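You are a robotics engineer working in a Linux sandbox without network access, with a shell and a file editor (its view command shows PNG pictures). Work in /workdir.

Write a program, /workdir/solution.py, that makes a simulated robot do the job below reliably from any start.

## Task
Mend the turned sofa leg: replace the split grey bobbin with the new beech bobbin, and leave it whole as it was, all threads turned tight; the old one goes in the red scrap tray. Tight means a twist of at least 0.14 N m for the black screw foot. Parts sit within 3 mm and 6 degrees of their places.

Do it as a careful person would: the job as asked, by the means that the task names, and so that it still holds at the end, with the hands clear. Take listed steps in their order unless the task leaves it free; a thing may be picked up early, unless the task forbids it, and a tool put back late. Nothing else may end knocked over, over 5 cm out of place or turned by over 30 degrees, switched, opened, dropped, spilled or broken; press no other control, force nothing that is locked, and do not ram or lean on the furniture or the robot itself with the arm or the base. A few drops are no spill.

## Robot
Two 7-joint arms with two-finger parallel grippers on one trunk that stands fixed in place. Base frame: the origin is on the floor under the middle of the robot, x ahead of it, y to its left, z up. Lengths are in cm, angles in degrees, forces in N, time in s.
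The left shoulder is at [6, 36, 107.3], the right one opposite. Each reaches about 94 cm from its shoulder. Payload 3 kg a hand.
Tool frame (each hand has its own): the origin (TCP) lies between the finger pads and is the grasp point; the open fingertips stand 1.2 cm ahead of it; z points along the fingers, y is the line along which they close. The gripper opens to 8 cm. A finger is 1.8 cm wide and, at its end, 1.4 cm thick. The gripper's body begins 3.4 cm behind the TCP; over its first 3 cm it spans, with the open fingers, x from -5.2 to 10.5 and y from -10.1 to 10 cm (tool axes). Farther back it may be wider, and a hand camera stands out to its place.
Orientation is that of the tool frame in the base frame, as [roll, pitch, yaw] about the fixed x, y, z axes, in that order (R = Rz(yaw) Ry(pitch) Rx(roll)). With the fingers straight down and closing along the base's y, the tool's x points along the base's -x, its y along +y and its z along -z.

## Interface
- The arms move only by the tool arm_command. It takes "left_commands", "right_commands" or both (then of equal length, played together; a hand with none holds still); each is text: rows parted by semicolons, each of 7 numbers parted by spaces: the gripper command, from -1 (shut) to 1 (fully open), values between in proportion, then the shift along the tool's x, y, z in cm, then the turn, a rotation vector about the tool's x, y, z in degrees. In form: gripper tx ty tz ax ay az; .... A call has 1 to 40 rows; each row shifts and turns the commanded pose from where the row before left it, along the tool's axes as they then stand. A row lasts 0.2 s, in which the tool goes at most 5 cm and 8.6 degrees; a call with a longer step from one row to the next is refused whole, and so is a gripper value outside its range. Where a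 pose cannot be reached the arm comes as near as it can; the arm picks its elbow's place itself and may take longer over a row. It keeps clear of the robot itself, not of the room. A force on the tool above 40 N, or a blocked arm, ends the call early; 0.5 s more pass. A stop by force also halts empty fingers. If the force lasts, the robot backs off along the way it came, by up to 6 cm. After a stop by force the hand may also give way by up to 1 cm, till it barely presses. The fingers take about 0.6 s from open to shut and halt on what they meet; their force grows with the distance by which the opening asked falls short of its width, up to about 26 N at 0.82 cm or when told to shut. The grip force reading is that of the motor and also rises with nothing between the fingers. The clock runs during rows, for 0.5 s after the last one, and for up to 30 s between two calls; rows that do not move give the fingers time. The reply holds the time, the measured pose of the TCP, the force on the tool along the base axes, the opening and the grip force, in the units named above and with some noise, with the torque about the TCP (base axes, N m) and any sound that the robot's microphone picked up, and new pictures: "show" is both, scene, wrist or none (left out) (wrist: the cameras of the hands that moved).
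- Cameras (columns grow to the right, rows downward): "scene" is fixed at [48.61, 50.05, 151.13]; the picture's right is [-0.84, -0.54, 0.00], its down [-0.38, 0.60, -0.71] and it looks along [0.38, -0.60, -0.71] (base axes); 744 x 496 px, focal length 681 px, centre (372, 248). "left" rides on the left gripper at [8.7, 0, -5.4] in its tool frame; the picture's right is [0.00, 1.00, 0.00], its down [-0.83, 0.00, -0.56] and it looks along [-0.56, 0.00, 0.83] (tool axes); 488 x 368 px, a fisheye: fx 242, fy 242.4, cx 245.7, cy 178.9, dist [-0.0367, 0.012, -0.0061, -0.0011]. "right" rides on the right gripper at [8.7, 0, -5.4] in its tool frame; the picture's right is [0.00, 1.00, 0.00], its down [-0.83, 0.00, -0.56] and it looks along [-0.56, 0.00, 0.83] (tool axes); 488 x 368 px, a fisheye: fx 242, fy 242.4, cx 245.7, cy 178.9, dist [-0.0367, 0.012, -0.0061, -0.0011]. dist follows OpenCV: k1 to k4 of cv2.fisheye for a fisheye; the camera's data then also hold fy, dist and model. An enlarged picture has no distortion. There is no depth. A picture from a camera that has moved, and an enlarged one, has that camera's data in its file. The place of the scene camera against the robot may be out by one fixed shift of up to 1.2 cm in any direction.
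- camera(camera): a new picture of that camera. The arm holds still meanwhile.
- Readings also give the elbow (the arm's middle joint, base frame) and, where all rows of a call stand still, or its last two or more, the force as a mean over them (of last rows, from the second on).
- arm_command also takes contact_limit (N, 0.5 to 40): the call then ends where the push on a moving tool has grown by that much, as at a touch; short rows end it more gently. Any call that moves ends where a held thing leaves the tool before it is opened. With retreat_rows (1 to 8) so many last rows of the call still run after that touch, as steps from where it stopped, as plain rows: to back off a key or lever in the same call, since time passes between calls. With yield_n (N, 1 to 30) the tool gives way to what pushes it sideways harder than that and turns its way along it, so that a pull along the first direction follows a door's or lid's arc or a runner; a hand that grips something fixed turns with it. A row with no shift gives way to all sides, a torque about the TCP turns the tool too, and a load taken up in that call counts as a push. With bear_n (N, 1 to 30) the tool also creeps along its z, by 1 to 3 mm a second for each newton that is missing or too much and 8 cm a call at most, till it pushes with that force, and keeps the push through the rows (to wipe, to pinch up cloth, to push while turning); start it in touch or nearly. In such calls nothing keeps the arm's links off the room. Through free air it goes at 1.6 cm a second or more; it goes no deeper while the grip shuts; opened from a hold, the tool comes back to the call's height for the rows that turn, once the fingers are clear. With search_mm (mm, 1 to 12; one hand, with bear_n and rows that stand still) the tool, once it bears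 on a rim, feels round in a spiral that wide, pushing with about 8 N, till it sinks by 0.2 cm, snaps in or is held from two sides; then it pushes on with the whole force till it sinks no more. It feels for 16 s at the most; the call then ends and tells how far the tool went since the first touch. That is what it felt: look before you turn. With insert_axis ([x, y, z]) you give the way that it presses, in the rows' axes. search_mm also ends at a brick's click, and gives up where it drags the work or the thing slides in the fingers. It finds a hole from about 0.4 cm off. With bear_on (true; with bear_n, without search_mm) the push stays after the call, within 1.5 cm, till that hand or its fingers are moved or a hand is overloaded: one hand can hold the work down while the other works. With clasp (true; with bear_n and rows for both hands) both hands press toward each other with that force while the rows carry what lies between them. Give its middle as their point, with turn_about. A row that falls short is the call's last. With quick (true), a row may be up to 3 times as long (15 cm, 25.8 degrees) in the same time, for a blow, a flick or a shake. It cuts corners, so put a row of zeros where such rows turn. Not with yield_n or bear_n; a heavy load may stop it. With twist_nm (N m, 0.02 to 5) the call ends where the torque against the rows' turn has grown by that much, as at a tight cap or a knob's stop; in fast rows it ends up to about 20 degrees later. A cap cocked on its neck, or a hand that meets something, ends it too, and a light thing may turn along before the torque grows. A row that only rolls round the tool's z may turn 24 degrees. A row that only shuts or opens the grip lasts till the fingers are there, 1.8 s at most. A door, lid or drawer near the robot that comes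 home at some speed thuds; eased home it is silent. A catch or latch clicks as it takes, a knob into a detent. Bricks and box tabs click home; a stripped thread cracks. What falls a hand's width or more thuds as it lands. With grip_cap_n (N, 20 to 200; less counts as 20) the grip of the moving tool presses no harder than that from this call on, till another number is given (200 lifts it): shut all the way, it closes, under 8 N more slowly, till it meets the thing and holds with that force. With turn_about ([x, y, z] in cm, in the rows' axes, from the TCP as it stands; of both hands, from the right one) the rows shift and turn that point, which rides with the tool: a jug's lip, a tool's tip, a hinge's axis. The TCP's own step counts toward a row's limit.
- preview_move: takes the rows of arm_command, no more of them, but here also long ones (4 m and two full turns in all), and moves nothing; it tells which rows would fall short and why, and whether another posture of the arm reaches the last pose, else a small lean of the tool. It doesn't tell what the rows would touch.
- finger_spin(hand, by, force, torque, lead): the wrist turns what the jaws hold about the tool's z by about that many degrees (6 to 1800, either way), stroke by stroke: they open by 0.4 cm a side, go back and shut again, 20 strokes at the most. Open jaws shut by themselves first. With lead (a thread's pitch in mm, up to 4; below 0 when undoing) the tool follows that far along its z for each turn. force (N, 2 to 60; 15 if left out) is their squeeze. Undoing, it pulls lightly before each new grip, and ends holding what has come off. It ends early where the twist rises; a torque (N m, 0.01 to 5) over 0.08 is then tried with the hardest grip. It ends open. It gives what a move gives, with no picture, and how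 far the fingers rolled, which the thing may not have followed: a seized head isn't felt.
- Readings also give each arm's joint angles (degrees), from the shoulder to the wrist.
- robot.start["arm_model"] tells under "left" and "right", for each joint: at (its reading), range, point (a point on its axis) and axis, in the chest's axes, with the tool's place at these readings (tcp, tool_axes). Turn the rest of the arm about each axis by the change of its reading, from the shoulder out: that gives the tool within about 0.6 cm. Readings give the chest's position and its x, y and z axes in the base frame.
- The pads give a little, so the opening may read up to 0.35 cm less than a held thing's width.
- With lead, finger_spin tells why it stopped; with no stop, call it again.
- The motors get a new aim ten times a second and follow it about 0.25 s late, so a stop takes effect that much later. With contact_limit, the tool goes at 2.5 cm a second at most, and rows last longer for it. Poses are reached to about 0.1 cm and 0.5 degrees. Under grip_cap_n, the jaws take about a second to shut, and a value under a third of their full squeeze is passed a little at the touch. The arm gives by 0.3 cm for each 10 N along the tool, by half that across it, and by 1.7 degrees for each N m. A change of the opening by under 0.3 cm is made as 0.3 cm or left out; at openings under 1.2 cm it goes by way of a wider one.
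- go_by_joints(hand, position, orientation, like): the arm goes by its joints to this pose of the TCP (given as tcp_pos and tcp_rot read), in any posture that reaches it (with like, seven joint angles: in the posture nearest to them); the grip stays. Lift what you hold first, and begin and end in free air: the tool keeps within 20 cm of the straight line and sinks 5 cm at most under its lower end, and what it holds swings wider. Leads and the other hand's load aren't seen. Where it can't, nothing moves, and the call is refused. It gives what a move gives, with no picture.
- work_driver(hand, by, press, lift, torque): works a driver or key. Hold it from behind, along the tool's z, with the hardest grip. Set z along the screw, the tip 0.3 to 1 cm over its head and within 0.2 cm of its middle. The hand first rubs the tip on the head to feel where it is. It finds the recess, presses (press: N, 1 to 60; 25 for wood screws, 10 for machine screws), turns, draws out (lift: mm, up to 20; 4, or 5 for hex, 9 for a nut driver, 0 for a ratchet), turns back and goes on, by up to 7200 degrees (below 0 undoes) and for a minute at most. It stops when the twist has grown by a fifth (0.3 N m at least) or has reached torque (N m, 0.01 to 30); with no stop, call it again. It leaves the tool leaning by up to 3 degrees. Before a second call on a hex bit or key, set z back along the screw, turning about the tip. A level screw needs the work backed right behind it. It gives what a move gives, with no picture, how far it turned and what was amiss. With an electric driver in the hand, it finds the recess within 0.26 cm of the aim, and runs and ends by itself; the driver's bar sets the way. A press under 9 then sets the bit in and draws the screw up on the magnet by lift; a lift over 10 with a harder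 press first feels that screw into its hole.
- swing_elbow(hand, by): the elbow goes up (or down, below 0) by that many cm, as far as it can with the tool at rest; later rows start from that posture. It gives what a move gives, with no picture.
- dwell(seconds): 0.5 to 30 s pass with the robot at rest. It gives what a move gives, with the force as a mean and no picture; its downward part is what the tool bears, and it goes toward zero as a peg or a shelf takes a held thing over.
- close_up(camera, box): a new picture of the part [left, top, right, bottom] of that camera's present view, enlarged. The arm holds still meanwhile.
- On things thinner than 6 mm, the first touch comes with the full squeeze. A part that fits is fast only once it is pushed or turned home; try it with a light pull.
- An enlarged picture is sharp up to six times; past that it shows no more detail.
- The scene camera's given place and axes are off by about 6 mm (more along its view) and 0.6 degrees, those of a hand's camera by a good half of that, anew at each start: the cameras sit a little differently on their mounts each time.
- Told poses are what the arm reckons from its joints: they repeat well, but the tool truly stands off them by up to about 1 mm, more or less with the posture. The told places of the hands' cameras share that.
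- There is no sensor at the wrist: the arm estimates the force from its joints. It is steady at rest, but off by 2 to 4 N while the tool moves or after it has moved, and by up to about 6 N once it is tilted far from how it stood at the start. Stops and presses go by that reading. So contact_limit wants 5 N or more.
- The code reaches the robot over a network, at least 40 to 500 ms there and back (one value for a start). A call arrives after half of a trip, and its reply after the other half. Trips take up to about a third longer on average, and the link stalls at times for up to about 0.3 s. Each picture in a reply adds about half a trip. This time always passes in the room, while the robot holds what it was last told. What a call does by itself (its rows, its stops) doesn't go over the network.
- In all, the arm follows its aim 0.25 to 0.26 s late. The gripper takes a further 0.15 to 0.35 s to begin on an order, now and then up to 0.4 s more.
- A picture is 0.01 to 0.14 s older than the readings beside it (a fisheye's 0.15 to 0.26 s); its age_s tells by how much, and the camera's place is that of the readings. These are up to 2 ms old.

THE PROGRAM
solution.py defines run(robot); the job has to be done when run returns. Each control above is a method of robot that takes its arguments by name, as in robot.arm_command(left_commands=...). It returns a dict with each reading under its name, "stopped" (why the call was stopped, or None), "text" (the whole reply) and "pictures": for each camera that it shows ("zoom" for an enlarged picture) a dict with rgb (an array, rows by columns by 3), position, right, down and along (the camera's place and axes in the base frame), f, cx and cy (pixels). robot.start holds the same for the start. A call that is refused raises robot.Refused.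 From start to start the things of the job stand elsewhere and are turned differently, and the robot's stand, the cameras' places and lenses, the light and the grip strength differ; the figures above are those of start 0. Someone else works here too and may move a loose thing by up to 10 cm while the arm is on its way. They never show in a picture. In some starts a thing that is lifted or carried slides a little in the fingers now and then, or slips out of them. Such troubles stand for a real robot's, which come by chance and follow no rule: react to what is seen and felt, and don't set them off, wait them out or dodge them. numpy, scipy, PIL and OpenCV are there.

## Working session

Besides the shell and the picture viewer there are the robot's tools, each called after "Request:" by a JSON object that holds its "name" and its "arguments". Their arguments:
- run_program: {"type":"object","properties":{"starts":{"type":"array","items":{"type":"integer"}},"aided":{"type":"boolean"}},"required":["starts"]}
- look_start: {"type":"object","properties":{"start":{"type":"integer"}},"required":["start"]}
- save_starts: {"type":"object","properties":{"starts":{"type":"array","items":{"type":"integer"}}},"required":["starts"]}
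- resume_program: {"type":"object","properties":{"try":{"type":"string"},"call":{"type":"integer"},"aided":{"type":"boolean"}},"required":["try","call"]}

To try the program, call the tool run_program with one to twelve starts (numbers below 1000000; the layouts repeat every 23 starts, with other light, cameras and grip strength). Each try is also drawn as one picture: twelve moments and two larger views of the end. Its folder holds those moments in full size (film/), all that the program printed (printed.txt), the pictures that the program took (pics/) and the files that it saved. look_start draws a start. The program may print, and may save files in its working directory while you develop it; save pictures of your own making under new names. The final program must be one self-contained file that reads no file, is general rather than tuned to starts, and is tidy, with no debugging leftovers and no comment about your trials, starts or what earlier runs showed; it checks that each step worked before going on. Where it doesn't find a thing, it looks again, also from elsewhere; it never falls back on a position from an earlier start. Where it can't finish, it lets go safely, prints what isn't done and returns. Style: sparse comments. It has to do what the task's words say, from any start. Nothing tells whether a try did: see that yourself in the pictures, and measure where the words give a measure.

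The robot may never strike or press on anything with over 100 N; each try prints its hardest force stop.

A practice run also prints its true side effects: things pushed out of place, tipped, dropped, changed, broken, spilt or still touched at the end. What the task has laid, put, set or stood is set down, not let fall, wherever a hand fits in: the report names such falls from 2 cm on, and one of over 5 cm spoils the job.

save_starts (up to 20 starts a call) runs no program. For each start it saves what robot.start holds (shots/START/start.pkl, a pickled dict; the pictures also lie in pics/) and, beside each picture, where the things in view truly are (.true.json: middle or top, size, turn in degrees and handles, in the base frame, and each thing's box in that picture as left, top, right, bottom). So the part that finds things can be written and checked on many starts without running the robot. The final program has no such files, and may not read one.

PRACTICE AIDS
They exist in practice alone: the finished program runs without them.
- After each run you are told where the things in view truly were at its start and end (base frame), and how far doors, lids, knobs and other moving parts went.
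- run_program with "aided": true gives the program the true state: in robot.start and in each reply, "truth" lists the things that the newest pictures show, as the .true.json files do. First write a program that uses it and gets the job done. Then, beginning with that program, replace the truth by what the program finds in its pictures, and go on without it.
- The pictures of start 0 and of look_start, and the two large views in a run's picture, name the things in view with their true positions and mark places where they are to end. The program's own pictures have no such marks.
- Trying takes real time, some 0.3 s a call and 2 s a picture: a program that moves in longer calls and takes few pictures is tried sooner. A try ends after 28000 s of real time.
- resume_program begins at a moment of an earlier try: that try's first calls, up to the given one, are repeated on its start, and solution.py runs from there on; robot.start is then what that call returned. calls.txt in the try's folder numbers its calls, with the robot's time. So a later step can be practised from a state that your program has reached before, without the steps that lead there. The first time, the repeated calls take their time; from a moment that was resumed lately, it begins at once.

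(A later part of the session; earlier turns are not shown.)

View /workdir/runs/052_start342/film.png

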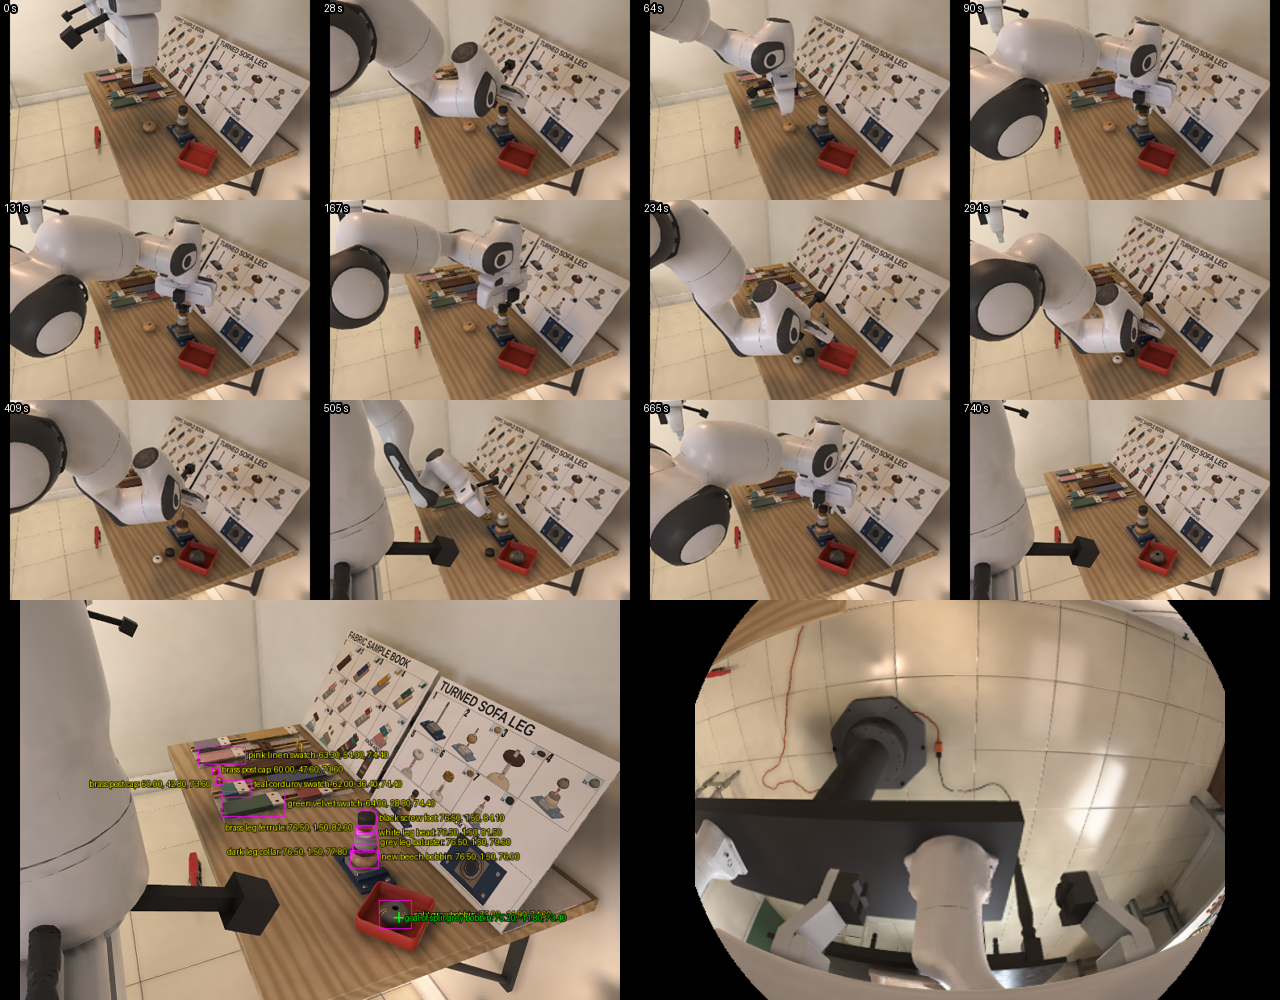

